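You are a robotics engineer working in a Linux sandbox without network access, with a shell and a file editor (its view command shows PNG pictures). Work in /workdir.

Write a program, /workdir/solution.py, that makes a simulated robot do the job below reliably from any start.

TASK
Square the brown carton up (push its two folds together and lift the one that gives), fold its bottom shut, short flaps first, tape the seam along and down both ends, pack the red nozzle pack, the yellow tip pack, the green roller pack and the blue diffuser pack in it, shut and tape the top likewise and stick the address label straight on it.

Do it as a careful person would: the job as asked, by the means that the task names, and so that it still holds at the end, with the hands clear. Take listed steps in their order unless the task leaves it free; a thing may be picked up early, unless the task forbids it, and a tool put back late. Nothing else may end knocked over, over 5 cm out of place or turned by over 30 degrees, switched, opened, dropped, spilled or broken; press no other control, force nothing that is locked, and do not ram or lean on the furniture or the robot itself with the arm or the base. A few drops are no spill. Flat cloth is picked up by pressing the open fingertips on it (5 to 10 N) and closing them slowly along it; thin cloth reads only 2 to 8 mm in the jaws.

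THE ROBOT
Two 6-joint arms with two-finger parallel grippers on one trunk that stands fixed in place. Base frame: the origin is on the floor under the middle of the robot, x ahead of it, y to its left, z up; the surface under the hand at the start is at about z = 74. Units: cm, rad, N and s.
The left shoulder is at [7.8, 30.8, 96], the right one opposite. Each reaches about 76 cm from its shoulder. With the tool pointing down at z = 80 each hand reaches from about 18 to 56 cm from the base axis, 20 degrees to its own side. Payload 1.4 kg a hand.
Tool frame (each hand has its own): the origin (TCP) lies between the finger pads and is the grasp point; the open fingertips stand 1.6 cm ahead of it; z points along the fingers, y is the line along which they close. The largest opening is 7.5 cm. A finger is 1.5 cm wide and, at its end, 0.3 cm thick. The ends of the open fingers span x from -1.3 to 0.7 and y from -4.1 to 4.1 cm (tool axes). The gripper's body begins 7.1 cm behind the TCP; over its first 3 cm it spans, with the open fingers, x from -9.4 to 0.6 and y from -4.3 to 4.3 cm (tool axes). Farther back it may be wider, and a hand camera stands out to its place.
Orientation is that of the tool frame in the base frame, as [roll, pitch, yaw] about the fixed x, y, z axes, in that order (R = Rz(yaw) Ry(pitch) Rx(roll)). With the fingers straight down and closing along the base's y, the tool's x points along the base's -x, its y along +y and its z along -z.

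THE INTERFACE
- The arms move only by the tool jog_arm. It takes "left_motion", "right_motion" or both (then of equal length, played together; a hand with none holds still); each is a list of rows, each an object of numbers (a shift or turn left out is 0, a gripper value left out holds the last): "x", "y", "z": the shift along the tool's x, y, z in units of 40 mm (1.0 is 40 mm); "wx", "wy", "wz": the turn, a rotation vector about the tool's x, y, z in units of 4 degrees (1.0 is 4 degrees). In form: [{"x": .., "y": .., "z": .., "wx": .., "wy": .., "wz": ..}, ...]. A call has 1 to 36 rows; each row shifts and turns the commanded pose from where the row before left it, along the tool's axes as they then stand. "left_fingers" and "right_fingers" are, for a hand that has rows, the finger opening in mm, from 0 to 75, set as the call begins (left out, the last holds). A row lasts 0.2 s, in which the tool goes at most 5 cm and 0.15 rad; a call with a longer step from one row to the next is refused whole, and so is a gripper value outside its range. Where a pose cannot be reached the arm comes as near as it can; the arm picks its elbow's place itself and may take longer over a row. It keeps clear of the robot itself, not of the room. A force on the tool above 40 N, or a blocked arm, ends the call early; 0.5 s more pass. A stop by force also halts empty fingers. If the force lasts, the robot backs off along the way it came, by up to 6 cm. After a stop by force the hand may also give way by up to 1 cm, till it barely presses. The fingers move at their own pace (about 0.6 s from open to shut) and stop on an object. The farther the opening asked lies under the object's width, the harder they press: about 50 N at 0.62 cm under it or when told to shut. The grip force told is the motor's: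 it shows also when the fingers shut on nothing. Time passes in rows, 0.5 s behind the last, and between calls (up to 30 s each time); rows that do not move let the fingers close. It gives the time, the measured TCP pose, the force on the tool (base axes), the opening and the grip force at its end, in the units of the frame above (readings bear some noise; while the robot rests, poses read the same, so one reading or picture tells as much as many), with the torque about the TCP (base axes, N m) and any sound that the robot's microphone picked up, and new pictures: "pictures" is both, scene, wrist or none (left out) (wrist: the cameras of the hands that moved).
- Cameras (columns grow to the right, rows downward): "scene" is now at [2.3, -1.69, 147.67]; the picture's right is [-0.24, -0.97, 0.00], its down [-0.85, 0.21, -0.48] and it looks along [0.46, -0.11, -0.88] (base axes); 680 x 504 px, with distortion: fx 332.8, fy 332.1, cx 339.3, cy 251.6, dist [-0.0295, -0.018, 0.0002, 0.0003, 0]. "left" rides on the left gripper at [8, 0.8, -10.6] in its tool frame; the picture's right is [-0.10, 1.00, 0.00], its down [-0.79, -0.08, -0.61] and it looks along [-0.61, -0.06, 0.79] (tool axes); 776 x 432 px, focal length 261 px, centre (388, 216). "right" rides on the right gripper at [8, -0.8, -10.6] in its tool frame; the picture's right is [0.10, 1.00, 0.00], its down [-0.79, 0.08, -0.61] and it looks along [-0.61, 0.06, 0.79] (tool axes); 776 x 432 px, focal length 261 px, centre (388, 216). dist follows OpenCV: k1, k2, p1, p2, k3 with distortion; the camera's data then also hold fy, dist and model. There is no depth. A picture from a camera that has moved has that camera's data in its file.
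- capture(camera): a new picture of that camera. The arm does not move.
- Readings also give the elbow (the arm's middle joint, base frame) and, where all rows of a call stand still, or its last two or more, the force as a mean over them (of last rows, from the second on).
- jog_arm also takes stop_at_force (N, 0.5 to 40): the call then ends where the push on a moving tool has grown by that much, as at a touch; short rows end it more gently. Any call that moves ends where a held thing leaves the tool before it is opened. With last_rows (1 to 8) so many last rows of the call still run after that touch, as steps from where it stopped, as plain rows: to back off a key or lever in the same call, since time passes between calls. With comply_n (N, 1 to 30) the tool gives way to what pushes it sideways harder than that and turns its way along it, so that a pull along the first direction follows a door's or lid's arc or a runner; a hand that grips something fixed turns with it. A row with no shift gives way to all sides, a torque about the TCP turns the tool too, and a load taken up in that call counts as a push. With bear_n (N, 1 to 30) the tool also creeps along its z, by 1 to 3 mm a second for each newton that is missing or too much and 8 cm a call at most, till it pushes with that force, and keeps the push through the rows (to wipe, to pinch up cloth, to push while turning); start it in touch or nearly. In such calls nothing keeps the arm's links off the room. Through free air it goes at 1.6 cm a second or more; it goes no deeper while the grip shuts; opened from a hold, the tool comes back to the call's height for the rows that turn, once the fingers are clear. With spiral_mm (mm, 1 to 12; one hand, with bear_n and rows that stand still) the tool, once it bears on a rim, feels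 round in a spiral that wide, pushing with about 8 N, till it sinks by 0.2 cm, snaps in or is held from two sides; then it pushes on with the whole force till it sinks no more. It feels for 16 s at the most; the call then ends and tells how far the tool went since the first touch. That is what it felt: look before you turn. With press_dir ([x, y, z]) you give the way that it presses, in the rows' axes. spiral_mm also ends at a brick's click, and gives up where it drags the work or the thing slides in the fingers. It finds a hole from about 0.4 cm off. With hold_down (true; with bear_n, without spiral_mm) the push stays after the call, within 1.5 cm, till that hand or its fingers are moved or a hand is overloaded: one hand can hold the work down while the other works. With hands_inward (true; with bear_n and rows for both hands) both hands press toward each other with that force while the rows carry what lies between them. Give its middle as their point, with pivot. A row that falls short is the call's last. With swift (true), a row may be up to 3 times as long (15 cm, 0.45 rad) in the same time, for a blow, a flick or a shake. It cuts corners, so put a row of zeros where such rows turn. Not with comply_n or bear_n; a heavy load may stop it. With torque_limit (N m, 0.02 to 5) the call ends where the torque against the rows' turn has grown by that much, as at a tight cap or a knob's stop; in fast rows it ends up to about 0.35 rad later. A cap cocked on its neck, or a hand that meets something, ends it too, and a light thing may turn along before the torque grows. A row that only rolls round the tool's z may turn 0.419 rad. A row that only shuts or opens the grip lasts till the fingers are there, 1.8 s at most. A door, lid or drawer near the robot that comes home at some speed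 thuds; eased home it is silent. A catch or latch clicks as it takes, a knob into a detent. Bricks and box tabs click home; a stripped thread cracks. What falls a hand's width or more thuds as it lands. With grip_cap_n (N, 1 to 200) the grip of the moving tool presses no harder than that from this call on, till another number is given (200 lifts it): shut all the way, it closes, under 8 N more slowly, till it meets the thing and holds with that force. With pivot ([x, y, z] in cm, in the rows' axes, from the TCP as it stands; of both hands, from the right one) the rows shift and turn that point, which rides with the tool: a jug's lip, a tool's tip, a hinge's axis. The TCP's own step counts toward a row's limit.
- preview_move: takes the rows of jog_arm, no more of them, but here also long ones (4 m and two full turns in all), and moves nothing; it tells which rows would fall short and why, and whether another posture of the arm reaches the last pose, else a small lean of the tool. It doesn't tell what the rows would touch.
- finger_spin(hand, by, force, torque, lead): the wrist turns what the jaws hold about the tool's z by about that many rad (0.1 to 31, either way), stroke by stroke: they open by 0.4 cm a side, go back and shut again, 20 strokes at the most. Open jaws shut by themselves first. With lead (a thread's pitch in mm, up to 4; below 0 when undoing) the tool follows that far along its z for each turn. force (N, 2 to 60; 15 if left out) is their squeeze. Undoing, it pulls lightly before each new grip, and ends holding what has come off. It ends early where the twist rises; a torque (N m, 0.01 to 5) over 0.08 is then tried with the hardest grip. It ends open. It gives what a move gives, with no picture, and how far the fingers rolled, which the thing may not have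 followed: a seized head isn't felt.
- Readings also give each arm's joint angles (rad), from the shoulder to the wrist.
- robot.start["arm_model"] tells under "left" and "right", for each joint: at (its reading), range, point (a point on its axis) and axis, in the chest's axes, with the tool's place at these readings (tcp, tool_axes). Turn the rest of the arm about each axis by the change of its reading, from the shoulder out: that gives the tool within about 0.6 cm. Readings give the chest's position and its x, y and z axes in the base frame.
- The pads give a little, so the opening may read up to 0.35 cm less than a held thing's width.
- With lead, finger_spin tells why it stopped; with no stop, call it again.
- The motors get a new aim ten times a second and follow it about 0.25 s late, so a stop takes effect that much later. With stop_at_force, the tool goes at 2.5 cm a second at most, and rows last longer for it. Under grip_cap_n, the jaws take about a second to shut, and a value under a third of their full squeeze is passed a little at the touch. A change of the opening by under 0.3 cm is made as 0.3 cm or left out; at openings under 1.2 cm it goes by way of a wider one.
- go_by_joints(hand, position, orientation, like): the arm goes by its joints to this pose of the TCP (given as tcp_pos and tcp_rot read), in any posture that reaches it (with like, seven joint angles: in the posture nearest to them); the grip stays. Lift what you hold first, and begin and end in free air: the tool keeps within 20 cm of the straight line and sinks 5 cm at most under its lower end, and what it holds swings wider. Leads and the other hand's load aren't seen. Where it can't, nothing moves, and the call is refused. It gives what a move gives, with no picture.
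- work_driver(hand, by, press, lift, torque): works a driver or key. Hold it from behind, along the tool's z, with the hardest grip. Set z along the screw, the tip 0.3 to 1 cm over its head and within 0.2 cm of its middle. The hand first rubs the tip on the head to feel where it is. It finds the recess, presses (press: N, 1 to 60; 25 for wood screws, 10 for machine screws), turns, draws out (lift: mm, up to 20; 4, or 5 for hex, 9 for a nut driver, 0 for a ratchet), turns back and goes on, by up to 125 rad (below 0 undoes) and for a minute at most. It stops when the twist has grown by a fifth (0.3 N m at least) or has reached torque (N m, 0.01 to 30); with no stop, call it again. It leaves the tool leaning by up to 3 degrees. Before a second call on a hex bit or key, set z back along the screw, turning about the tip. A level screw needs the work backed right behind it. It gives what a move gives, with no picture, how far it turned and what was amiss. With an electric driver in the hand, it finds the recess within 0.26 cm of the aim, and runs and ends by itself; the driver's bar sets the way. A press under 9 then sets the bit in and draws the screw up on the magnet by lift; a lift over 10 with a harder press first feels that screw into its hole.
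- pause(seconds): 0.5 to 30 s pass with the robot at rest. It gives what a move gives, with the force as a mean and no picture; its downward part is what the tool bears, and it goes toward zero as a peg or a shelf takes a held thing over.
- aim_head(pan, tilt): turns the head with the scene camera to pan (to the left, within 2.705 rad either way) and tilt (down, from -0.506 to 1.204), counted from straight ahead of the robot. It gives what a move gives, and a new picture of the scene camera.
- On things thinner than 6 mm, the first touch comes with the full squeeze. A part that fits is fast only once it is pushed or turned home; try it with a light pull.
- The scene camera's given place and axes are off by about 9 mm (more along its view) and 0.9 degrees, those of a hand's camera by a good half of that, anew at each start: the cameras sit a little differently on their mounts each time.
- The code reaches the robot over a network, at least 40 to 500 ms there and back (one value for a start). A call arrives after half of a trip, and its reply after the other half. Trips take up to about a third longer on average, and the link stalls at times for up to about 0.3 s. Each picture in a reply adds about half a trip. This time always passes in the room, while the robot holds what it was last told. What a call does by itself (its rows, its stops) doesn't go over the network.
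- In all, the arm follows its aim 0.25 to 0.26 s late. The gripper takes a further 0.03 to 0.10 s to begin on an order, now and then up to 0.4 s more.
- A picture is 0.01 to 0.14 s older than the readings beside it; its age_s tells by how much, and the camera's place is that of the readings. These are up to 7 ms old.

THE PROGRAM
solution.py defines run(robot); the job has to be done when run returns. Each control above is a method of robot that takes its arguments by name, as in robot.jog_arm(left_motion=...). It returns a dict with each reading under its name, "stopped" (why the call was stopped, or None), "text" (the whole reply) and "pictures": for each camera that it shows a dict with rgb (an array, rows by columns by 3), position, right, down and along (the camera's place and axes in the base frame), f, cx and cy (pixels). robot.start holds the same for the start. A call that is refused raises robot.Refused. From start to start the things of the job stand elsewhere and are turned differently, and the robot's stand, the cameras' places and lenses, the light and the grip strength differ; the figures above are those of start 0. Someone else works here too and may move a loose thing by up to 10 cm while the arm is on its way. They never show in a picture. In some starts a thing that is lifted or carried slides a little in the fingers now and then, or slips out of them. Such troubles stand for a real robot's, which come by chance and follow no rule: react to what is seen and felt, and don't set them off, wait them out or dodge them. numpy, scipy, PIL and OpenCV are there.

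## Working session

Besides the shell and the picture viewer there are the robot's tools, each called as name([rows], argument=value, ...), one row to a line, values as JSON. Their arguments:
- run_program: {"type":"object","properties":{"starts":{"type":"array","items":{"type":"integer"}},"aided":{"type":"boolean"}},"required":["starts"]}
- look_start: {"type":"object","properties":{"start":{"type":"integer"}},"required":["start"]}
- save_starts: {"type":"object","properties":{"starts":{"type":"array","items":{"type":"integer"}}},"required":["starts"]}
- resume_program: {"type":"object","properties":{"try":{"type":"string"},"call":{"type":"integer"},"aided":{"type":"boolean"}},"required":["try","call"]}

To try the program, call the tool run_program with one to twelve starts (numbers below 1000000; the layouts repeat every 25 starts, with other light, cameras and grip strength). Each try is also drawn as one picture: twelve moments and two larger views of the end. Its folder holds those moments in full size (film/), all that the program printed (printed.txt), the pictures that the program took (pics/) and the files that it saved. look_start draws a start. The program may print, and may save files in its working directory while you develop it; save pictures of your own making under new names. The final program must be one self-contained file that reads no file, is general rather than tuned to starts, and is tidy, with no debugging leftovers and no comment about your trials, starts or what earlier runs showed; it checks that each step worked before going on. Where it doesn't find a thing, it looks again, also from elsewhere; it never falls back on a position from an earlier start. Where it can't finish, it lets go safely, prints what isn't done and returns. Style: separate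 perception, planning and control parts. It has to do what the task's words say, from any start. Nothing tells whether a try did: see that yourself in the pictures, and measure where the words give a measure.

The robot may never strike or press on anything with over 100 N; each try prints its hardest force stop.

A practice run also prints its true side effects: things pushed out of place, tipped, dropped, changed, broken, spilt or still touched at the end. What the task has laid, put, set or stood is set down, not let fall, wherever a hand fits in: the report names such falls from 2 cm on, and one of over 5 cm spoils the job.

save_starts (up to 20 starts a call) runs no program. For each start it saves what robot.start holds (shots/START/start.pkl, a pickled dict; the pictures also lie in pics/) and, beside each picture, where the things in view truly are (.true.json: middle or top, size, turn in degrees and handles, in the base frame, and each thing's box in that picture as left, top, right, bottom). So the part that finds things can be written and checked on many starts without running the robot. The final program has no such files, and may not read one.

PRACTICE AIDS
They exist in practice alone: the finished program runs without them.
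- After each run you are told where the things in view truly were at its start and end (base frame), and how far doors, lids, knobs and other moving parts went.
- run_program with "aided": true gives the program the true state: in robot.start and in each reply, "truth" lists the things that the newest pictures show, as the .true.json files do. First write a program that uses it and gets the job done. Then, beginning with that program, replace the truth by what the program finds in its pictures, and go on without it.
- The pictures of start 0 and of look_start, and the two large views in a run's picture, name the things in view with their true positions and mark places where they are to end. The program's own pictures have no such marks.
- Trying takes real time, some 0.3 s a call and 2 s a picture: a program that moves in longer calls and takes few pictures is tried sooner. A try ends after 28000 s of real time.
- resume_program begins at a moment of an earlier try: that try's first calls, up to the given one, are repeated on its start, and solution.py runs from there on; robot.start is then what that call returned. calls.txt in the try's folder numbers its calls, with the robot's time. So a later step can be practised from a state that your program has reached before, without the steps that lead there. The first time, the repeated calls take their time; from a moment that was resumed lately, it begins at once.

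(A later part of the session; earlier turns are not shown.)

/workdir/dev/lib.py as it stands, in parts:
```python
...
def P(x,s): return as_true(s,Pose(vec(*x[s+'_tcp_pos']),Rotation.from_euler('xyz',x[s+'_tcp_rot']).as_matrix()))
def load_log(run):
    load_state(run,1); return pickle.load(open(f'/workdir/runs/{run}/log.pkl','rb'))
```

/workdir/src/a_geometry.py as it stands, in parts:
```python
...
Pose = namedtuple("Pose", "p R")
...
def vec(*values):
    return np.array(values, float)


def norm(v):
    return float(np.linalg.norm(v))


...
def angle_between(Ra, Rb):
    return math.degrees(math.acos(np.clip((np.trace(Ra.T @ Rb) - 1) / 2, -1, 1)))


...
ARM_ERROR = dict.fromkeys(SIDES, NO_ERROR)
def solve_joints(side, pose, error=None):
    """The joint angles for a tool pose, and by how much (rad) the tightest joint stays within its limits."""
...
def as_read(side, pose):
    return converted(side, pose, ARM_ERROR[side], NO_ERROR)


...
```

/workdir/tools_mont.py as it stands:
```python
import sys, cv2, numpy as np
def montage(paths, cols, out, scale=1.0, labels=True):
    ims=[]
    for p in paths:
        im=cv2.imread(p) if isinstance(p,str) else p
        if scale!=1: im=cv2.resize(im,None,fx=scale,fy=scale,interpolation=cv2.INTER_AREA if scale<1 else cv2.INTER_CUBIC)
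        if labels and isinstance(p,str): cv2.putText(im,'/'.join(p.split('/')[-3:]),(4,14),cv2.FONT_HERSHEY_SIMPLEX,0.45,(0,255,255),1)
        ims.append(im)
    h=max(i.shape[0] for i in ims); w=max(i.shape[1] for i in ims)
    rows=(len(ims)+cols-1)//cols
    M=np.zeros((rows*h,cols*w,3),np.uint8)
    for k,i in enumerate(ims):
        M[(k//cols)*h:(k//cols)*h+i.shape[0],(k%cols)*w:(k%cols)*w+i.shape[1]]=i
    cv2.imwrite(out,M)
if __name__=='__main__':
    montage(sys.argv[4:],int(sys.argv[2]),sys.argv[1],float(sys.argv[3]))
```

```bash
cd /workdir/dev; cat > t_blk.py <<'E'
from lib import *
for run in ['115_start%d'%s for s in (9,20,19,13)]:
    L=load_log(run)
    print(run,np.degrees(ARM_ERROR['left'][:6]),ARM_ERROR['left'][6:])
    for side in ['left']:
        for (n,name,chain,reply,aim),nx in zip(L,L[1:]):
            if n<45 or name!='jog_arm': continue
            a=nx[4][side]; a=Pose(np.array(a[0]),np.array(a[1])); p=P(reply,side)
            q=np.delete(np.array(reply[side+'_joint angles']),2); qa=solve_joints(side,a)[0]
            rd=Pose(vec(*reply[side+'_tcp_pos']),Rotation.from_euler('xyz',reply[side+'_tcp_rot']).as_matrix()); ar=as_read(side,a)
            r=(norm(ar.p-rd.p),norm(ar.p-p.p),angle_between(ar.R,rd.R),angle_between(ar.R,p.R),np.abs(q-qa).max(),n,chain[:30],q-qa)
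            if (r[3]>15 and 'go<' not in chain and 'tape_sec' not in chain) or reply.get('stopped'): print('  ',side,'read lag %.1f true lag %.1f ang %.1f trueang %.1f dq %.2f'%r[:5],r[5:],'STOP' if reply.get('stopped') else '')
E
python3 t_blk.py
```

```text
115_start9 [ 0.11  0.19 -0.09 -3.98  0.52  1.86] [-1.67  0.19  0.13]
   left read lag 6.8 true lag 8.0 ang 14.0 trueang 17.9 dq 0.55 (106, 'move<drag<make_room<square_up', array([-0.01, -0.31,  0.55, -0.48, -0.04,  0.02])) STOP
   left read lag 8.8 true lag 9.5 ang 15.9 trueang 19.1 dq 0.16 (178, 'move<fold_flap<fold_long_flaps', array([-0.01, -0.06, -0.05, -0.16,  0.03, -0.02])) 
   left read lag 7.6 true lag 8.4 ang 14.7 trueang 19.1 dq 0.13 (226, 'move<hold_flaps<tape', array([-0.  , -0.07, -0.06, -0.13,  0.03, -0.01])) 
   left read lag 9.4 true lag 10.2 ang 17.2 trueang 21.6 dq 0.13 (227, 'move<hold_flaps<tape', array([-0.  , -0.1 , -0.07, -0.13,  0.04, -0.01])) 
   left read lag 9.4 true lag 10.2 ang 17.1 trueang 21.5 dq 0.12 (228, 'move<grip<hold_flaps<tape', array([-0.  , -0.09, -0.08, -0.12,  0.04, -0.  ])) 
   left read lag 8.7 true lag 9.1 ang 15.9 trueang 18.0 dq 0.12 (259, 'move<tape_seam<tape', array([ 0.  , -0.08, -0.06, -0.12, -0.11,  0.  ])) 
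   left read lag 10.2 true lag 10.6 ang 18.7 trueang 20.8 dq 0.13 (260, 'move<tape_seam<tape', array([-0.  , -0.08, -0.09, -0.13, -0.13, -0.  ])) 
   left read lag 6.6 true lag 7.0 ang 11.6 trueang 15.0 dq 0.09 (419, 'move<fold_flap<fold_long_flaps', array([-0.03, -0.03, -0.04, -0.09,  0.09, -0.02])) 
   left read lag 7.9 true lag 8.2 ang 16.0 trueang 19.4 dq 0.23 (420, 'move<fold_flap<fold_long_flaps', array([-0.09, -0.03, -0.  , -0.23, -0.1 , -0.06])) STOP
   left read lag 9.3 true lag 10.1 ang 15.2 trueang 18.4 dq 0.13 (438, 'move<fold_flap<fold_long_flaps', array([ 0.  , -0.08, -0.04, -0.13,  0.01, -0.02])) 
   left read lag 8.4 true lag 9.3 ang 15.1 trueang 19.5 dq 0.13 (475, 'move<hold_flaps<tape', array([-0.  , -0.08, -0.05, -0.13,  0.03,  0.  ])) 
   left read lag 9.5 true lag 10.3 ang 15.5 trueang 19.9 dq 0.11 (476, 'move<hold_flaps<tape', array([-0.  , -0.1 , -0.07, -0.11,  0.03, -0.  ])) 
   left read lag 9.5 true lag 10.3 ang 15.8 trueang 20.2 dq 0.12 (477, 'move<grip<hold_flaps<tape', array([-0.  , -0.1 , -0.05, -0.12,  0.03, -0.  ])) 
   left read lag 6.9 true lag 7.7 ang 12.0 trueang 14.7 dq 0.13 (508, 'move<tape_seam<tape', array([-0.  , -0.06, -0.02, -0.13, -0.05,  0.  ])) STOP
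   left read lag 7.7 true lag 8.6 ang 12.4 trueang 16.8 dq 0.09 (540, 'move<hold_flaps<tape', array([-0.  , -0.09, -0.05, -0.07,  0.01,  0.01])) 
   left read lag 8.8 true lag 9.7 ang 12.8 trueang 17.2 dq 0.11 (541, 'move<hold_flaps<tape', array([-0.  , -0.11, -0.07, -0.05,  0.02,  0.01])) 
   left read lag 9.1 true lag 10.0 ang 14.2 trueang 18.6 dq 0.10 (542, 'move<grip<hold_flaps<tape', array([-0.  , -0.1 , -0.07, -0.08,  0.02, -0.  ])) 
   left read lag 6.9 true lag 7.6 ang 12.0 trueang 14.6 dq 0.12 (573, 'move<tape_seam<tape', array([-0.  , -0.05, -0.03, -0.12, -0.05,  0.  ])) STOP
   left read lag 7.6 true lag 8.5 ang 11.4 trueang 15.8 dq 0.09 (655, 'move<hold_flaps<tape', array([-0.  , -0.09, -0.06, -0.05,  0.01,  0.  ])) 
   left read lag 8.7 true lag 9.5 ang 12.0 trueang 16.4 dq 0.11 (656, 'move<hold_flaps<tape', array([-0.  , -0.11, -0.07, -0.03,  0.01,  0.  ])) 
   left read lag 9.1 true lag 9.9 ang 13.6 trueang 18.0 dq 0.10 (657, 'move<grip<hold_flaps<tape', array([ 0.  , -0.1 , -0.07, -0.06,  0.02,  0.  ])) 
   left read lag 7.2 true lag 8.0 ang 12.7 trueang 15.3 dq 0.12 (688, 'move<tape_seam<tape', array([-0.  , -0.05, -0.04, -0.12, -0.06, -0.  ])) STOP
   left read lag 7.8 true lag 8.6 ang 11.7 trueang 16.2 dq 0.09 (721, 'move<hold_flaps<tape', array([-0.01, -0.09, -0.06, -0.06,  0.01,  0.  ])) 
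   left read lag 8.8 true lag 9.6 ang 12.4 trueang 16.8 dq 0.11 (722, 'move<hold_flaps<tape', array([-0.  , -0.11, -0.07, -0.04,  0.01,  0.  ])) 
   left read lag 9.0 true lag 9.9 ang 13.3 trueang 17.7 dq 0.11 (723, 'move<grip<hold_flaps<tape', array([ 0.  , -0.11, -0.06, -0.06,  0.02,  0.01])) 
115_start20 [-0.59  0.1  -0.25 -5.01 -0.41 -1.3 ] [-2.14 -0.05  0.14]
   left read lag 7.1 true lag 8.1 ang 13.0 trueang 18.1 dq 0.14 (85, 'move<drag<make_room<square_up', array([ 0.  , -0.04, -0.04, -0.14, -0.04,  0.03])) 
   left read lag 5.7 true lag 6.9 ang 10.4 trueang 15.3 dq 0.09 (149, 'move<fold_flap<fold_long_flaps', array([-0.02, -0.03, -0.04, -0.08,  0.09, -0.02])) 
   left read lag 8.7 true lag 10.2 ang 16.0 trueang 21.6 dq 0.15 (150, 'move<fold_flap<fold_long_flaps', array([-0.01, -0.06, -0.05, -0.15,  0.02, -0.03])) 
   left read lag 7.7 true lag 8.9 ang 14.6 trueang 19.4 dq 0.12 (196, 'move<hold_flaps<tape', array([-0.  , -0.07, -0.06, -0.12,  0.03, -0.01])) 
   left read lag 9.4 true lag 10.6 ang 17.1 trueang 21.9 dq 0.12 (197, 'move<hold_flaps<tape', array([-0.  , -0.1 , -0.08, -0.12,  0.04, -0.01])) 
   left read lag 9.4 true lag 10.5 ang 17.3 trueang 22.1 dq 0.13 (198, 'move<grip<hold_flaps<tape', array([-0.  , -0.1 , -0.07, -0.13,  0.04, -0.01])) 
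   left read lag 5.3 true lag 6.4 ang 9.4 trueang 15.4 dq 0.06 (228, 'move<tape_seam<tape', array([-0.  , -0.05, -0.04, -0.06, -0.05, -0.  ])) 
   left read lag 8.7 true lag 9.7 ang 15.6 trueang 21.5 dq 0.11 (229, 'move<tape_seam<tape', array([-0.  , -0.08, -0.06, -0.1 , -0.11, -0.01])) 
   left read lag 10.0 true lag 11.0 ang 17.7 trueang 23.5 dq 0.12 (230, 'move<tape_seam<tape', array([-0.  , -0.09, -0.08, -0.12, -0.12, -0.  ])) 
   left read lag 6.3 true lag 7.4 ang 11.7 trueang 16.8 dq 0.12 (368, 'move<fold_flap<fold_long_flaps', array([-0.02, -0.05, -0.02, -0.12,  0.07, -0.02])) 
   left read lag 8.8 true lag 10.2 ang 15.7 trueang 21.4 dq 0.15 (369, 'move<fold_flap<fold_long_flaps', array([-0.02, -0.08, -0.03, -0.15,  0.02, -0.03])) 
   left read lag 8.1 true lag 9.3 ang 15.4 trueang 20.2 dq 0.15 (408, 'move<hold_flaps<tape', array([-0.  , -0.09, -0.03, -0.15,  0.03, -0.  ])) 
   left read lag 9.4 true lag 10.6 ang 16.7 trueang 21.6 dq 0.14 (409, 'move<hold_flaps<tape', array([-0.  , -0.11, -0.04, -0.14,  0.04, -0.  ])) 
   left read lag 9.4 true lag 10.6 ang 16.9 trueang 21.7 dq 0.14 (410, 'move<grip<hold_flaps<tape', array([-0.  , -0.11, -0.04, -0.14,  0.04, -0.  ])) 
   left read lag 5.4 true lag 6.4 ang 9.4 trueang 15.4 dq 0.09 (440, 'move<tape_seam<tape', array([-0.  , -0.07,  0.01, -0.09, -0.06, -0.  ])) 
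   left read lag 8.9 true lag 9.9 ang 16.1 trueang 22.0 dq 0.14 (441, 'move<tape_seam<tape', array([-0.  , -0.1 , -0.02, -0.14, -0.1 , -0.01])) 
   left read lag 9.9 true lag 10.9 ang 19.1 trueang 24.9 dq 0.19 (442, 'move<tape_seam<tape', array([-0.  , -0.1 , -0.01, -0.19, -0.13, -0.  ])) STOP
   left read lag 7.4 true lag 8.6 ang 11.9 trueang 16.8 dq 0.09 (475, 'move<hold_flaps<tape', array([-0.01, -0.09, -0.05, -0.06,  0.01,  0.  ])) 
   left read lag 8.7 true lag 9.9 ang 13.0 trueang 17.8 dq 0.12 (476, 'move<hold_flaps<tape', array([-0.  , -0.12, -0.07, -0.04,  0.02,  0.  ])) 
   left read lag 8.9 true lag 10.2 ang 14.1 trueang 19.0 dq 0.11 (477, 'move<grip<hold_flaps<tape', array([-0.  , -0.11, -0.06, -0.07,  0.02, -0.  ])) 
   left read lag 5.5 true lag 6.5 ang 9.0 trueang 15.0 dq 0.07 (507, 'move<tape_seam<tape', array([ 0.  , -0.06, -0.02, -0.07, -0.05,  0.  ])) 
   left read lag 9.0 true lag 10.0 ang 15.8 trueang 21.6 dq 0.12 (508, 'move<tape_seam<tape', array([-0.  , -0.09, -0.04, -0.12, -0.1 ,  0.  ])) 
   left read lag 10.0 true lag 11.0 ang 17.9 trueang 23.7 dq 0.14 (509, 'move<tape_seam<tape', array([ 0.  , -0.08, -0.06, -0.14, -0.13,  0.01])) STOP
   left read lag 7.5 true lag 8.8 ang 12.3 trueang 17.1 dq 0.09 (557, 'move<hold_flaps<tape', array([-0.  , -0.09, -0.05, -0.07,  0.01,  0.01])) 
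   left read lag 8.7 true lag 9.9 ang 13.5 trueang 18.3 dq 0.12 (558, 'move<hold_flaps<tape', array([-0.  , -0.12, -0.05, -0.06,  0.02,  0.  ])) 
   left read lag 8.9 true lag 10.2 ang 14.1 trueang 19.0 dq 0.11 (559, 'move<grip<hold_flaps<tape', array([ 0.  , -0.11, -0.06, -0.07,  0.02,  0.01])) 
   left read lag 5.5 true lag 6.5 ang 9.5 trueang 15.5 dq 0.08 (589, 'move<tape_seam<tape', array([ 0.  , -0.06, -0.01, -0.08, -0.05, -0.  ])) 
   left read lag 9.0 true lag 10.0 ang 15.9 trueang 21.8 dq 0.13 (590, 'move<tape_seam<tape', array([ 0.  , -0.09, -0.03, -0.13, -0.1 , -0.  ])) 
   left read lag 9.9 true lag 10.9 ang 18.2 trueang 24.0 dq 0.16 (591, 'move<tape_seam<tape', array([ 0.  , -0.09, -0.04, -0.16, -0.13,  0.  ])) STOP
   left read lag 7.5 true lag 8.7 ang 11.9 trueang 16.8 dq 0.09 (656, 'move<hold_flaps<tape', array([-0.  , -0.09, -0.06, -0.06,  0.01,  0.  ])) 
   left read lag 8.8 true lag 10.0 ang 13.1 trueang 18.0 dq 0.12 (657, 'move<hold_flaps<tape', array([-0.  , -0.12, -0.07, -0.05,  0.02,  0.  ])) 
   left read lag 9.0 true lag 10.2 ang 14.1 trueang 18.9 dq 0.11 (658, 'move<grip<hold_flaps<tape', array([-0.  , -0.11, -0.06, -0.07,  0.02, -0.  ])) 
115_start19 [ 0.39  0.17 -0.33 -1.48  1.36  0.57] [-0.91 -0.08  0.01]
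   left read lag 8.6 true lag 9.0 ang 15.5 trueang 17.0 dq 0.14 (151, 'move<fold_flap<fold_long_flaps', array([-0.01, -0.06, -0.05, -0.14,  0.02, -0.03])) 
   left read lag 7.6 true lag 7.9 ang 14.7 trueang 16.7 dq 0.13 (208, 'move<hold_flaps<tape', array([-0.  , -0.07, -0.05, -0.13,  0.04,  0.  ])) 
   left read lag 9.5 true lag 9.9 ang 17.5 trueang 19.5 dq 0.14 (209, 'move<hold_flaps<tape', array([ 0.  , -0.1 , -0.07, -0.14,  0.04,  0.  ])) 
   left read lag 9.6 true lag 10.0 ang 17.9 trueang 19.7 dq 0.14 (210, 'move<grip<hold_flaps<tape', array([ 0.01, -0.09, -0.07, -0.14,  0.02,  0.01])) 
   left read lag 8.3 true lag 8.4 ang 15.0 trueang 15.7 dq 0.11 (241, 'move<tape_seam<tape', array([ 0.  , -0.08, -0.05, -0.11, -0.1 ,  0.  ])) 
   left read lag 10.2 true lag 10.3 ang 18.4 trueang 19.1 dq 0.14 (242, 'move<tape_seam<tape', array([ 0.  , -0.09, -0.07, -0.14, -0.13,  0.01])) 
   left read lag 8.9 true lag 9.1 ang 15.3 trueang 17.0 dq 0.13 (383, 'move<fold_flap<fold_long_flaps', array([-0.01, -0.07, -0.05, -0.13,  0.06, -0.03])) 
   left read lag 8.0 true lag 8.4 ang 14.0 trueang 16.0 dq 0.11 (420, 'move<hold_flaps<tape', array([-0.  , -0.07, -0.06, -0.11,  0.05, -0.  ])) 
   left read lag 9.5 true lag 9.9 ang 15.3 trueang 17.3 dq 0.09 (421, 'move<hold_flaps<tape', array([-0.  , -0.09, -0.08, -0.09,  0.05, -0.  ])) 
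   left read lag 9.6 true lag 10.0 ang 16.0 trueang 17.9 dq 0.11 (422, 'move<grip<hold_flaps<tape', array([ 0.  , -0.09, -0.08, -0.11,  0.03,  0.  ])) 
   left read lag 10.3 true lag 10.3 ang 17.0 trueang 17.5 dq 0.15 (454, 'move<tape_seam<tape', array([-0.  , -0.1 , -0.07, -0.09, -0.15,  0.  ])) 
115_start13 [ 0.49  0.33  0.56 -0.1   3.32  2.8 ] [ 0.   -0.3   0.49]
   left read lag 9.1 true lag 8.8 ang 16.4 trueang 15.4 dq 0.16 (119, 'move<fold_flap<fold_long_flaps', array([-0.  , -0.06, -0.05, -0.16,  0.03, -0.02])) 
   left read lag 7.8 true lag 7.9 ang 14.6 trueang 15.6 dq 0.13 (165, 'move<hold_flaps<tape', array([ 0.  , -0.08, -0.05, -0.13,  0.04, -0.  ])) 
   left read lag 9.7 true lag 9.8 ang 17.7 trueang 18.5 dq 0.14 (166, 'move<hold_flaps<tape', array([ 0.  , -0.11, -0.06, -0.14,  0.05,  0.  ])) 
   left read lag 9.9 true lag 9.9 ang 18.1 trueang 18.8 dq 0.15 (167, 'move<grip<hold_flaps<tape', array([ 0.  , -0.1 , -0.06, -0.15,  0.03,  0.01])) 
   left read lag 8.9 true lag 8.5 ang 16.2 trueang 15.1 dq 0.16 (341, 'move<fold_flap<fold_long_flaps', array([-0.01, -0.07, -0.03, -0.16,  0.04, -0.02])) 
   left read lag 5.7 true lag 6.0 ang 12.3 trueang 15.7 dq 0.16 (353, 'move<fold_flap<fold_long_flaps', array([-0.06,  0.  ,  0.  , -0.  ,  0.16, -0.  ])) 
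   left read lag 8.2 true lag 8.2 ang 15.1 trueang 15.8 dq 0.14 (377, 'move<hold_flaps<tape', array([ 0.  , -0.08, -0.04, -0.14,  0.04,  0.  ])) 
   left read lag 9.7 true lag 9.7 ang 16.4 trueang 17.2 dq 0.12 (378, 'move<hold_flaps<tape', array([ 0.  , -0.1 , -0.05, -0.12,  0.04,  0.  ])) 
   left read lag 9.7 true lag 9.7 ang 17.3 trueang 17.8 dq 0.15 (379, 'move<grip<hold_flaps<tape', array([ 0.  , -0.1 , -0.04, -0.15,  0.02,  0.01])) 
```

```bash
cd /workdir; sed -n 1,124p src/e_job.py; sed -n 175,480p src/e_job.py
```

```text
class Roller:
    """Leads the roller of the gun in the right hand round the box; places are in the box's frame."""

    def __init__(self, arms, box):
        self.arms, self.box = arms, box
        self.roller, self.drift = GUN_ROLLER.copy(), np.zeros(3)

    def gun(self):
        p, R = self.arms.pose("right")
        R = R @ GUN_GRASP.R.T
        return Pose(p + R @ (self.roller - GUN_ROLLER - GUN_GRASP.p), R)

    def place(self):
        return self.box.R.T @ (spot(self.gun(), *GUN_ROLLER) - self.box.p)

    def correct(self, offset):
        """Takes note that the roller truly lies that far from where it was thought to be."""
        self.roller = self.roller + self.gun().R.T @ self.box.R @ offset

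    def go(self, along, height, lean, force=(0.0, 0.0), learn=(0.6, 0.0, 0.0)):
        goal = vec(0.0, along, height)
        self.arms.move({"right": taping_pose(self.box, goal + self.drift, lean, self.roller, force)}, step=0.7, turn=4.0)
        self.drift = np.clip(self.drift + vec(*learn) * (goal - self.place()), -3.0, 3.0)


class Job:
    """The steps of the job. Each starts from what is seen, checks its outcome and may be tried again."""

    def __init__(self, robot):
        self.arms = Arms(robot)
        self.eyes = Eyes(robot, self.arms)
        self.bench = Bench()
        self.station = self.gun_home = self.gun_rest = self.held = None
        self.squeeze, self.unfolded, self.fallen, self.taping_places = LIGHT_SQUEEZE, [], [], {}

    # --- Looking, and getting over trouble ---

    def park(self, *sides):
        self.arms.travel({side: PARKED[side] for side in sides or SIDES}, self.bench.blocks())

    def look_round(self):
        self.park()
        self.eyes.calibrate()
        bench, view = self.bench, self.eyes.scene()
        bench.table = find_table(view)
        bench.leaflet = [solid for solid in [find_leaflet(view, bench.table)] if solid]
        self.see_things()
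        expect(len(bench.packs) == len(PACKS), "not all packs are found")
        found = self.eyes.find({"carton": lambda view: find_flat_carton(view, bench.table)})
        bench.carton = on_table(*expect(found, "the flat carton is not found")["carton"])
        self.gun_home = bench.gun
        for side in SIDES:
            self.attempt(self.measure_arm, side)

    def measure_arm(self, side):
        """Finds how far an arm truly stands from its readings, by looking at the flat carton from several postures."""
        carton, shots = self.bench.carton, []
        for pose in expect(plan_views(side, carton, self.bench.blocks()), "a hand cannot look at the carton"):
            self.arms.travel({side: pose}, self.bench.blocks(), keep=4.5)
            shots.append(self.eyes.shot(side))
        self.park()
        self.see_carton()
        expect(alike(carton, self.bench.carton, 0.7, 2.0), "the carton has moved")
        fit = calibrate_arm(side, shots, between(carton, self.bench.carton, 0.5))
        expect(fit.misfit < 0.3 and fit.seen > 0.25, "a hand's camera does not show the carton as it should")
        self.arms.allow_for(side, fit.values[:9])
        self.eyes.mounts[side] = fit.values[9:]

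    def see_things(self):
        """Finds the gun, the label and the loose packs; what the carton hides keeps its place. The hands are parked."""
        bench = self.bench
        found = self.eyes.find({"gun": lambda view: find_gun(view, bench.table), "label": lambda view: find_label(view, bench.table)})
        bench.gun = on_table(*found["gun"]) if "gun" in found else expect(bench.gun, "the tape gun is not found")
        bench.label = on_table(*found["label"]) if "label" in found else expect(bench.label, "the label is not found")
        taken = gun_blocks(bench.gun) + ([bench.solid()] if bench.form is not FLAT else [])
        bench.packs.update(self.eyes.find({name: functools.partial(find_pack, name=name, table=bench.table, taken=taken, fallen=name in self.fallen)
                                           for name in bench.loose}))

    def see_carton(self, form=None, near=None):
        """Finds the carton in a form. Returns the further values of that form."""
        bench = self.bench
        bench.form, bench.carton = form or bench.form, near or bench.carton
        found = self.eyes.find({"carton": lambda view: find_carton(view, bench.table, bench.form, bench.carton)})
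        values = expect(found, "the carton is not seen as it should be")["carton"]
        bench.carton = on_table(*values[:3])
        return values[3:]

    def approach(self, goals, fingers=None):
        """Brings the hands up to the carton, and makes sure that it has stayed where it was."""
        before = self.bench.carton
        expect(min(reach_margin(side, goal) for side, goal in goals.items()) > -0.05, "the carton is out of reach")
        self.arms.travel(goals, self.bench.blocks(), keep=2.0)
        self.arms.settle(goals, fingers)
        self.see_carton()
        expect(alike(before, self.bench.carton, 1.5, 6.0), "the carton has moved")
        self.bench.carton = before

    def free_hands(self, tries=3):
        """Takes the pressure off, backs out of the carton, sets down what is held and parks the hands."""
        arms = self.arms
        try:
            if self.gun_rest and arms.opening("right") < 1.5 or self.held and arms.opening(self.held[0]) < 2.0:
                self.fallen += [self.held[1]] if self.held else []
                self.gun_rest = self.held = None
                arms.load = {side: np.zeros((0, 4)) for side in SIDES}
            arms.move({"left": arms.pose("left"), "right": carrying(arms.pose("right")) if self.gun_rest else arms.pose("right")})
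            for side in [side for side in SIDES if not len(arms.load[side])]:
                if 0.6 < arms.opening(side) < 6.5:
                    arms.grip(side, arms.opening(side) + 1.0)
                if clearance(np.r_[arms.point(side), 0.0][None], [self.bench.solid()]) < 0:
                    arms.move({side: shifted(arms.aim[side], 1.5 * UP - 7.0 * arms.aim[side].R[:, 2])}, step=1.5)
            if self.gun_rest:
                self.park("left")
                self.put_gun()
            if self.held:
                self.put_pack(self.held[-1])
            self.park()
        except Trouble:
            if tries == 1:
                raise
            self.free_hands(tries - 1)

                self.park()
                self.see_things()

    def take_pack(self, side, name, pick):
        arms, bench = self.arms, self.bench
        pack = bench.packs[name]
        hover = HOVER + pack.size[2] - PACKS[name][2]
        over = pick_pose(pack, pick, hover)
        arms.travel({other(side): PARKED[other(side)], side: over}, bench.blocks())
        arms.settle({side: over}, {side: FULL_OPENING})
        seen = self.see_pack_below(side, name)
        arms.move({side: [arms.lagging(side, pick_pose(seen, pick, height)) for height in (hover - 0.5, 0.0)]}, step=1.2)
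        if arms.pose(side).p[2] > TABLE + GRIP_HEIGHT + 0.5:
            arms.move({side: shifted(arms.aim[side], UP * (TABLE + GRIP_HEIGHT - arms.pose(side).p[2]))})
        if arms.pose(side).p[2] < TABLE + GRIP_HEIGHT + 1.0:
            arms.grip(side, 0.0, 20.0)
        if not 2.2 < arms.opening(side) < 6.6:
            arms.let_go(side, FULL_OPENING)
            arms.move({side: shifted(arms.aim[side], UP * (HOVER + 1.0))}, step=1.5)
            raise Trouble(f"the {name} pack is not in the jaws")
        pick, (length, width, _) = pick._replace(skew=0), pack.size
        hand, body = pick_pose(pack, pick), [spot(pack, end * (length - width) / 2, 0, width / 2) for end in (-1, 1)]
        arms.load[side] = np.array([np.r_[hand.R.T @ (point - hand.p), width / 2] for point in body])
        self.held = side, name, pick, bench.packs.pop(name)
        arms.move({side: shifted(arms.aim[side], UP * HOVER)}, step=1.5)

    def put_pack(self, place):
        arms, bench = self.arms, self.bench
        side, name, pick, _ = self.held
        arms.travel({side: pick_pose(place, pick, HOVER)}, bench.blocks(), keep=1.5)
        arms.move({side: [arms.lagging(side, pick_pose(place, pick, height)) for height in (1.0, -0.5)]})
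        bench.packs[name], self.held = place, None
        arms.let_go(side, min(arms.opening(side) + 2.2, FULL_OPENING))
        arms.move({side: shifted(arms.aim[side], UP * (HOVER + 0.5))}, step=1.8)

    def clear_away(self, needed):
        """Moves the packs out of the room that is needed, to where the left hand can take them later."""
        bench = self.bench
        standing = [box_block(self.station, BOTTOM_UP)]
        self.lay_packs_flat()

        def in_the_way(name):
            pack, earlier = bench.packs[name], list(PACKS)[:list(PACKS).index(name)]
            return (gap_between(pack_block(pack), needed) < -2.0
                    or not plan_pick(name, pack, bench.blocks(name, "carton", *earlier) + standing))

        def moves(names):
            """Ways to set one of them or a neighbour aside, the roomiest first; last, the right hand brings one nearer to the left."""
            beside = [near for near in bench.packs for name in names if 0.0 < norm(bench.packs[near].p - bench.packs[name].p) < 9.5]
            for (side, margin), name in [*itertools.product((("left", 2.8), ("right", 2.8), ("left", 1.3)), names), *itertools.product([("left", 2.8)], beside)]:
                yield side, name, plan_set_aside(side, name, bench.packs[name], bench.blocks(name, "carton"), needed, bench.table, standing, margin)
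            for name in names:
                if not plan_pick(name, bench.packs[name], bench.blocks(name, "carton")):
                    yield "right", name, plan_set_aside("right", name, bench.packs[name], bench.blocks(name, "carton"), [bench.solid()], bench.table, [], 2.8)

        for _ in range(14):
            names = sorted(filter(in_the_way, bench.packs), key=lambda name: norm(bench.packs[name].p - SHOULDER["left"]))
            if not names:
                return
            move = next((move for move in moves(names) if move[2]), None)
            if move:
                side, name, (pick, place) = move
                self.take_pack(side, name, pick)
                self.put_pack(place)
                continue
            pulls = ((name, plan_pull(bench.packs[name], bench.blocks(name, *nudged), bench.table))
                     for nudged in ((), ("carton",)) for name in names[::-1])
            name, (frames, presses) = expect(next((pull for pull in pulls if pull[1]), None), "a pack can be neither taken nor pulled")
            self.pull_pack(name, frames, presses)
        raise Trouble("the packs do not get out of the way")

    def pull_pack(self, name, frames, presses):
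        (side, press), = presses.items()
        over = press_pose(side, frames[0], press, 3.0)
        self.arms.travel({other(side): PARKED[other(side)], side: over}, self.bench.blocks(), keep=2.0)
        self.arms.settle({side: over})
        with contextlib.suppress(Trouble):
            offset = self.see_pack_below(side, name).p - frames[0].p
            frames = [shifted(frame, offset) for frame in frames]
        self.drag(frames, presses, 4.0)
        self.bench.packs[name] = Pack(*frames[-1], self.bench.packs[name].size)
        self.park()
        self.see_things()
        self.see_carton()

    # --- Squaring the carton up ---

    def square_up(self):
        bench = self.bench
        self.station = self.station or expect(plan_station(bench.fixtures(), bench.table), "there is no room to work in")
        for turn in range(8):
            lean = 0.0 if bench.form is FLAT else self.see_tube()
            if lean > 81.0 - turn:
                return
            if lean > 45.0 or self.make_room(0.06 * 1.45 ** turn):
                self.open_out() if bench.form is FLAT else self.bend_again()
        raise Trouble("the carton does not become square")

    def make_room(self, bother):
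        """Clears the packs away; then drags the flat carton towards a better place, or tells that it lies well enough."""
        bench = self.bench
        place = plan_squaring_place(bench.carton, self.station, bench.blocks("carton", *PACKS), bench.table, bother)
        stays = expect(place, "there is no room to square the carton") is bench.carton
        self.clear_away(room_needed(self.station) + [flat_block(frame) for frame in sweep(bench.carton, place)]
                        + [block_on(place, (14.0, 21.0, 10.0), x=-2.0, y=FOLD_BRACED + 9.5)])
        if not stays:
            frames, presses = expect(plan_drag(bench.carton, place, bench.blocks("carton"), bench.table), "the carton cannot be dragged")
            self.approach({side: press_pose(side, frames[0], press, 2.8 + 2 * bench.solid().half[2]) for side, press in presses.items()})
            self.drag(frames, presses, 7.0)
            self.see_carton(near=frames[-1])
        return stays

    def see_tube(self):
        """Finds the carton anywhere between flat and square. Returns the angle of its short walls."""
        lean, = self.see_carton()
        if 15.0 < lean < 150.0:
            self.bench.form = tube_form(lean)
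            return lean
        self.see_carton(FLAT)
        return 0.0

    def open_out(self):
        """Pushes the two folds of the flat carton together and lifts the one that gives."""
        arms, carton = self.arms, self.bench.carton
        along = carton.R @ LEFT

        def hands(gap, left_height, right_height):
            return {"left": bracing_pose(carton, spot(carton, -0.5, FOLD_BRACED + gap[0], left_height)),
                    "right": fork_pose(carton, spot(carton, -0.5, FOLD_GIVING - gap[1], right_height))}

        def tips():
            return arms.point("left", BRACING_TIP), arms.point("right", FORK_TIP)

        def apart():
            return (arms.pose("left").p - arms.pose("right").p) @ along

        self.approach(hands((2.3, 3.0), 2.5, 2.5), {"right": FORK_OPENING})
        arms.move(hands((2.3, 3.0), -1.3, -1.3), step=0.5)
        left_floor, right_floor = (tip[2] - TABLE for tip in tips())
        expect(max(left_floor, right_floor) < 1.6, "a fingertip does not get down to the table")
        arms.move(together([hands((2.3, 3.0), left_floor + 0.4, right_floor + 0.3), hands((-0.2, -0.7), left_floor + 0.2, right_floor + 0.1)]), step=0.7)
        braced, giving = (vec(*tip[:2], TABLE + floor) for tip, floor in zip(tips(), (left_floor, right_floor)))
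        flat = apart()
        for steps in (((4, 0.0), (7, 1.5), (10, 3.0)), ((13, 4.0), (15, 5.5), (15, 7.0)), ((19, 7.0),), ((22, 6.0),)):
            arms.move(together([{"left": bracing_pose(carton, braced, 0, -along * 0.7 * force - UP * 7.0),
                                 "right": fork_pose(carton, giving + UP * lift, along * force - UP * (force * lift / 37 if lift else 2.0))}
                                for force, lift in steps]), step=0.6, turn=2.0)
            if apart() < flat - 2.1:
                break
        self.bench.form = tube_form(40.0)
        expect(apart() < flat - 2.1 and tips()[1][2] > giving[2] + 2.5, "the fold does not give")
        self.bend_over(carton, braced, giving, 40)

    def bend_again(self):
        arms, carton, (lean,) = self.arms, self.bench.carton, self.bench.form.more
        braced, giving = spot(carton, -0.5, FOLD_BRACED + 0.3, 0.3), spot(carton, -0.5, FOLD_GIVING - 0.3, 0.0)
        self.approach({"left": bracing_pose(carton, braced + carton.R @ vec(0, 2.5, 1.5), lean),
                       "right": fork_pose(carton, giving + carton.R @ (fold_arc(lean) - LEFT * 3.5))}, {"right": FORK_OPENING})
        arms.move({"left": bracing_pose(carton, braced, lean), "right": fork_pose(carton, giving + carton.R @ fold_arc(lean))})
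        self.bend_over(carton, braced, giving, int(lean))

    def bend_over(self, carton, braced, giving, start):
        """Leads the fold that gives well past square and holds it there, so that the card springs back to square."""
        def hands(angle, radius=SHORT_WALL, effort=1.0):
            point = giving + carton.R @ fold_arc(angle, radius)
            push = unit(braced - point) * np.interp(angle, (40, 60, 100, 120), (7, 3.5, 2, 0.5)) - UP * np.interp(angle, (100, 120), (0, 2))
            brace = (carton.R @ -LEFT * np.interp(angle, (40, 60), (5, 2)) - UP * 6.0) * (angle < 118)
            return {"left": bracing_pose(carton, braced + UP * 0.4 * (angle >= 118), angle, brace), "right": fork_pose(carton, point, push * effort)}

        self.arms.move(together([hands(angle) for angle in [*range(start, 114, 10), 117, 122, 128, OVERBEND]]), step=1.2, turn=3.0)
        self.bench.form = tube_form(88.0)
        self.arms.pause(20.0)
        back = [hands(angle, radius, 0.0)["right"] for angle, radius in ((120, 15), (105, 15), (95, 15.3), (85, 15.5), (75, 16), (65, 18.5))]
        self.arms.move({"right": back}, step=1.4)

    # --- Moving the box ---

    def carry_tube(self, way):
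        arms = self.arms
        self.approach({"right": PARKED["right"], "left": way[0]}, {"left": FULL_OPENING})
        level, entered, lifted, nipped = (arms.lagging("left", pose) for pose in way[1:5])
        arms.move({"left": [level, entered]}, step=1.2)
        arms.move({"left": lifted}, fingers={"left": 2.5})
        try:
            arms.move({"left": nipped}, fingers={"left": 0.0}, wait=3, grip_cap_n=200.0)
            held = arms.opening("left") > 0.12
            arms.move({"left": way[5:-1] if held else entered}, step=1.2)
        finally:
            arms.grip("left", FULL_OPENING)
        arms.move({"left": way[-1] if held else way[1::-1]}, step=1.6)
        expect(held, "the flap is not in the jaws")

    def true_up(self):
        """Pushes the standing tube's sharp corners together, past square, so that it springs back to square at the station."""
        bench = self.bench
        frames = sweep(bench.carton, self.station)

        def hands(frame, *state):
            return {side: cup_pose(side, frame, *state) for side in SIDES}

        self.approach(hands(frames[0], CUP_STAND_OFF), dict.fromkeys(SIDES, FULL_OPENING))
        self.arms.move(together([hands(frames[0], 1.0)] + [hands(frame, 0.0, CUP_FORCE) for frame in frames]), step=1.0, wait=3)
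        self.arms.move(together([hands(frames[-1], 1.0), hands(frames[-1], CUP_STAND_OFF)]), step=1.2)
        self.see_carton(near=frames[-1])

    def squeeze_along(self, frames, holds, easing=()):
        """Leads the box through frames between two fingertips; through the last frames the squeeze eases by factors."""
        arms = self.arms

        def hands(frame, gap, effort=0.0):
            return {side: squeeze_pose(side, frame, holds[side], gap, self.squeeze * effort) for side in SIDES}

        self.approach(hands(frames[0], STAND_OFF))
        arms.move(together([hands(frames[0], 0.0), hands(frames[0], 0.0, 1.0)]), step=1.1)
        left, right = (arms.point(side, finger_edge(INWARD[side])) for side in SIDES)
        gap = float(np.clip((left - right) @ frames[0].R @ LEFT / 2 - holds["left"].half, -1.0, 1.0))
        efforts = [1.0] * (len(frames) - len(easing)) + list(easing)
        arms.move(together([hands(frame, gap, effort) for frame, effort in zip(frames, efforts)]), step=1.1, turn=3.3)
        arms.move(together([hands(frames[-1], gap), hands(frames[-1], STAND_OFF)]), step=1.2)

    def shift_box(self, goal, distance=2.0, angle=6.0, suits=lambda box: True):
        bench = self.bench
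        for _ in range(4):
            if alike(bench.carton, goal, distance, angle) and suits(bench.carton):
                return
            beyond = Pose(goal.p, between(bench.carton, goal, 1.06).R)
            place, *way = expect(plan_shift(bench.carton, beyond, bench.form, bench.blocks("carton")), "the box cannot be shifted")
            self.squeeze_along(*way)
            self.see_carton(near=place)
        expect(alike(bench.carton, goal, 2 * distance, 2 * angle), "the box does not come to its place")

    def roll_box(self, plan, roll, form, face, behind=0.0):
        """Rolls the box forward by a plan into a form that shows a face on top; its middle ends that far behind the station."""
        bench = self.bench
        way = plan() if alike(bench.carton, self.station, 16.0, 25.0) else None
        if not way:
            self.shift_box(self.station)
            way = expect(plan(), "the box cannot be rolled")
        before = bench.form, bench.carton
        try:
            roll(way)
        except Trouble:
            self.free_hands()
        try:
            angles = self.see_carton(form, shifted(self.station, -AHEAD * behind))
            expect(top_face(self.eyes.scene(), bench.solid()) == face and min(angles, default=0) > -22.0, "the box has not rolled")
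        except Trouble:
            bench.form, bench.carton = before
            raise

    def roll_squeezed(self, grip, ahead, *outcome):
        """Rolls the box between two fingertips that hold it at grip (x, z), onto the face that lies that far ahead of them."""
        bench = self.bench

        def plan():
            start = Pose(spot(bench.carton, grip[0], 0, grip[1]), bench.carton.R)
            return plan_roll(start, self.station, ahead, bench.solid(), bench.blocks("carton"))

        self.squeeze = FIRM_SQUEEZE
        self.roll_box(plan, lambda way: self.squeeze_along(*way, easing=(0.7, 0.45, 0.2)), *outcome)

    def stand_bottom_up(self):
        bench = self.bench
        self.square_up()
        self.roll_box(lambda: plan_standing_up(bench.carton, self.station, bench.blocks("carton")), self.carry_tube, standing_form(BOTTOM_UP), "open")

    def lay_over(self):
        self.roll_squeezed((0.0, ROLLING_GRIP), HALF_WIDTH, LYING, "plain", ROLLING_GRIP - BOTTOM_UP / 2)

    def stand_upright(self):
        self.roll_squeezed((ROLLING_GRIP - BOTTOM_UP / 2, HALF_WIDTH), BOTTOM_UP - ROLLING_GRIP, standing_form(UPRIGHT), "open")

    # --- The flaps ---

    def shift_for_taping(self, top, distance, angle, least):
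        """Brings the box near to its taping place, till it is at least so fit to be taped."""
        def rating(box):
            return taping_fitness(box, top, self.bench.fixtures(), self.bench.table)

        if top not in self.taping_places or rating(self.taping_places[top]) <= 0:
            place = plan_taping_place(self.station, top, self.bench.fixtures(), self.bench.table)
            self.taping_places[top] = expect(place, "there is no room to tape in")
        self.shift_box(self.taping_places[top], distance, angle, lambda box: rating(box) > least)

    def fold(self, top):
        self.attempt(self.fold_short_flaps, top)
        self.unfolded = list(LONG_FLAPS)
        self.attempt(self.fold_long_flaps, top)

    def fold_short_flaps(self, top):
        """Tucks both short flaps in at once; one that stays behind is folded on its own."""
        folded = [False, False]
        for turn in range(4):
            self.true_up() if top == BOTTOM_UP and not any(folded) else self.shift_box(self.station, 4.0, 12.0)
            if turn or top == UPRIGHT:
                self.spread_long_flaps(top)
            if any(folded):
                self.fold_flap(top, *SHORT_FLAPS[::-1 if folded[0] else 1])
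            felt = self.tuck_short_flaps(top)
            self.park()
            self.see_carton(standing_form(top, len(SHORT_FLAPS)))
            view = self.eyes.scene()
            folded = [angle > TUCKED_ENOUGH and flap_lightness(view, self.bench.carton, top, flap) > -0.5 - 0.15 * turn
                      for angle, flap in zip(felt, SHORT_FLAPS)]
            if all(folded):
                return
```

```bash
cd /workdir; sed -n 790,842p src/e_job.py; grep -n "TROUBLE\|STOPPED" runs/115_start{17,13,14,19,2}/trace.txt | cut -c1-200
```

```text
        arms.settle({"left": label_pose(label, pinch, -2.5)}, {"left": 3.0})
        fit = find_label(self.eyes.scene(), bench.table)
        expect(not trusted(fit) or alike(on_table(*fit.values), label, 1.5, 10.0), "the label has moved")
        arms.move({"left": arms.lagging("left", label_pose(label, pinch, LABEL_OVERLAP))}, step=0.8)
        arms.settle({"left": label_pose(label, pinch, LABEL_OVERLAP)})
        arms.grip("left", 0.0)
        arms.move({"left": [label_pose(label, pinch, LABEL_OVERLAP - back, up) for back, up in ((1.6, 1.0), (4.6, 2.5), (7.0, 4.0), (7.8, 7.0))]}, step=0.8)
        arms.travel({"left": laying_pose(box, pinch, 0.0, 7.0)}, bench.blocks("carton") + [box_block(box, UPRIGHT + 4.0)], keep=2.0, shut=False)
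        for back, height in ((-0.6, 5.0), (-0.3, 3.0), (0.0, 1.2)):
            arms.move({"left": arms.lagging("left", laying_pose(box, pinch, back, height))}, step=0.8)
        dab = plan_dab(box, bench.fixtures())
        arms.travel({"right": dab(0, -3.0, 3.0)}, bench.blocks(), keep=2.0)
        arms.move({"right": dab(0, -3.0, 0.0, 6.0)}, step=0.8)
        arms.move({"left": laying_pose(box, pinch, 0.0, 1.4)}, fingers={"left": 1.5}, wait=3)
        arms.move({"left": [laying_pose(box, pinch, 2.4, 1.6), laying_pose(box, pinch, 7.0, 3.0)]}, step=0.8)
        self.park("left")
        for across, along in ((0, 0.5), (-2.2, 4.0), (2.2, 4.0), (2.2, -4.0), (-2.2, -4.0)):
            arms.move({"right": [shifted(arms.pose("right"), UP * 1.5), dab(across, along, 1.5), dab(across, along, 0.0, 5.0)]}, step=1.0)
        arms.move({"right": shifted(arms.pose("right"), UP * 4.0)}, step=1.5)
        self.park()
        self.see_carton()
        fit = find_stuck_label(self.eyes.scene(), bench.carton)
        expect(trusted(fit) and abs(wrap(fit.values[2] - yaw_of(bench.carton.R), 90)) < 8.0, "the label is not seen straight on the box")

    def steps(self):
        """The job's steps in their order: what each is called, and what it does."""
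        attempt = self.attempt
        return [("finding the things", self.look_round),
                ("squaring the carton up", lambda: attempt(self.square_up, tries=6)),
                ("standing it bottom up", lambda: attempt(self.stand_bottom_up)),
                ("folding its bottom shut", lambda: self.fold(BOTTOM_UP)),
                ("taping its bottom", lambda: attempt(self.tape, BOTTOM_UP)),
                ("laying it over", lambda: attempt(self.lay_over)),
                ("standing it upright", lambda: attempt(self.stand_upright)),
                *[(f"packing the {name} pack", functools.partial(attempt, self.pack, name)) for name in PACKS],
                ("folding its top shut", lambda: self.fold(UPRIGHT)),
                ("taping its top", lambda: attempt(self.tape, UPRIGHT)),
                ("putting the tape gun back", lambda: attempt(self.return_gun)),
                ("sticking the label on", lambda: attempt(self.stick_label, tries=2))]


def run(robot):
    job = Job(robot)
    steps = job.steps()
    for number, (_, step) in enumerate(steps):
        try:
            step()
        except Exception as trouble:
            print(f"Stopped because {trouble}. Not done: {', '.join(name for name, _ in steps[number:])}.")
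                job.free_hands()
            return
    print("The carton is packed, taped and labelled.")
runs/115_start17/trace.txt:86:TROUBLE the blue pack has moved @ see_pack_below < take_pack
runs/115_start17/trace.txt:104:#73 169 move<take_pack<clear_away<make_room R[70.9 -9.3 78.9] F[-4 -2 -2] g7.5 STOPPED stopped in row 6 (right hand): the force on the tool passed its limit at 40 N (the
runs/115_start17/trace.txt:106:TROUBLE a move was stopped: stopped in row 6 (right hand): the force on the tool passed its limit at 40 N (the readings are from after the stop); the commanded pose is n
runs/115_start17/trace.txt:129:TROUBLE the blue pack has moved @ see_pack_below < take_pack
runs/115_start17/trace.txt:452:TROUBLE the green pack has moved @ see_pack_below < take_pack
```

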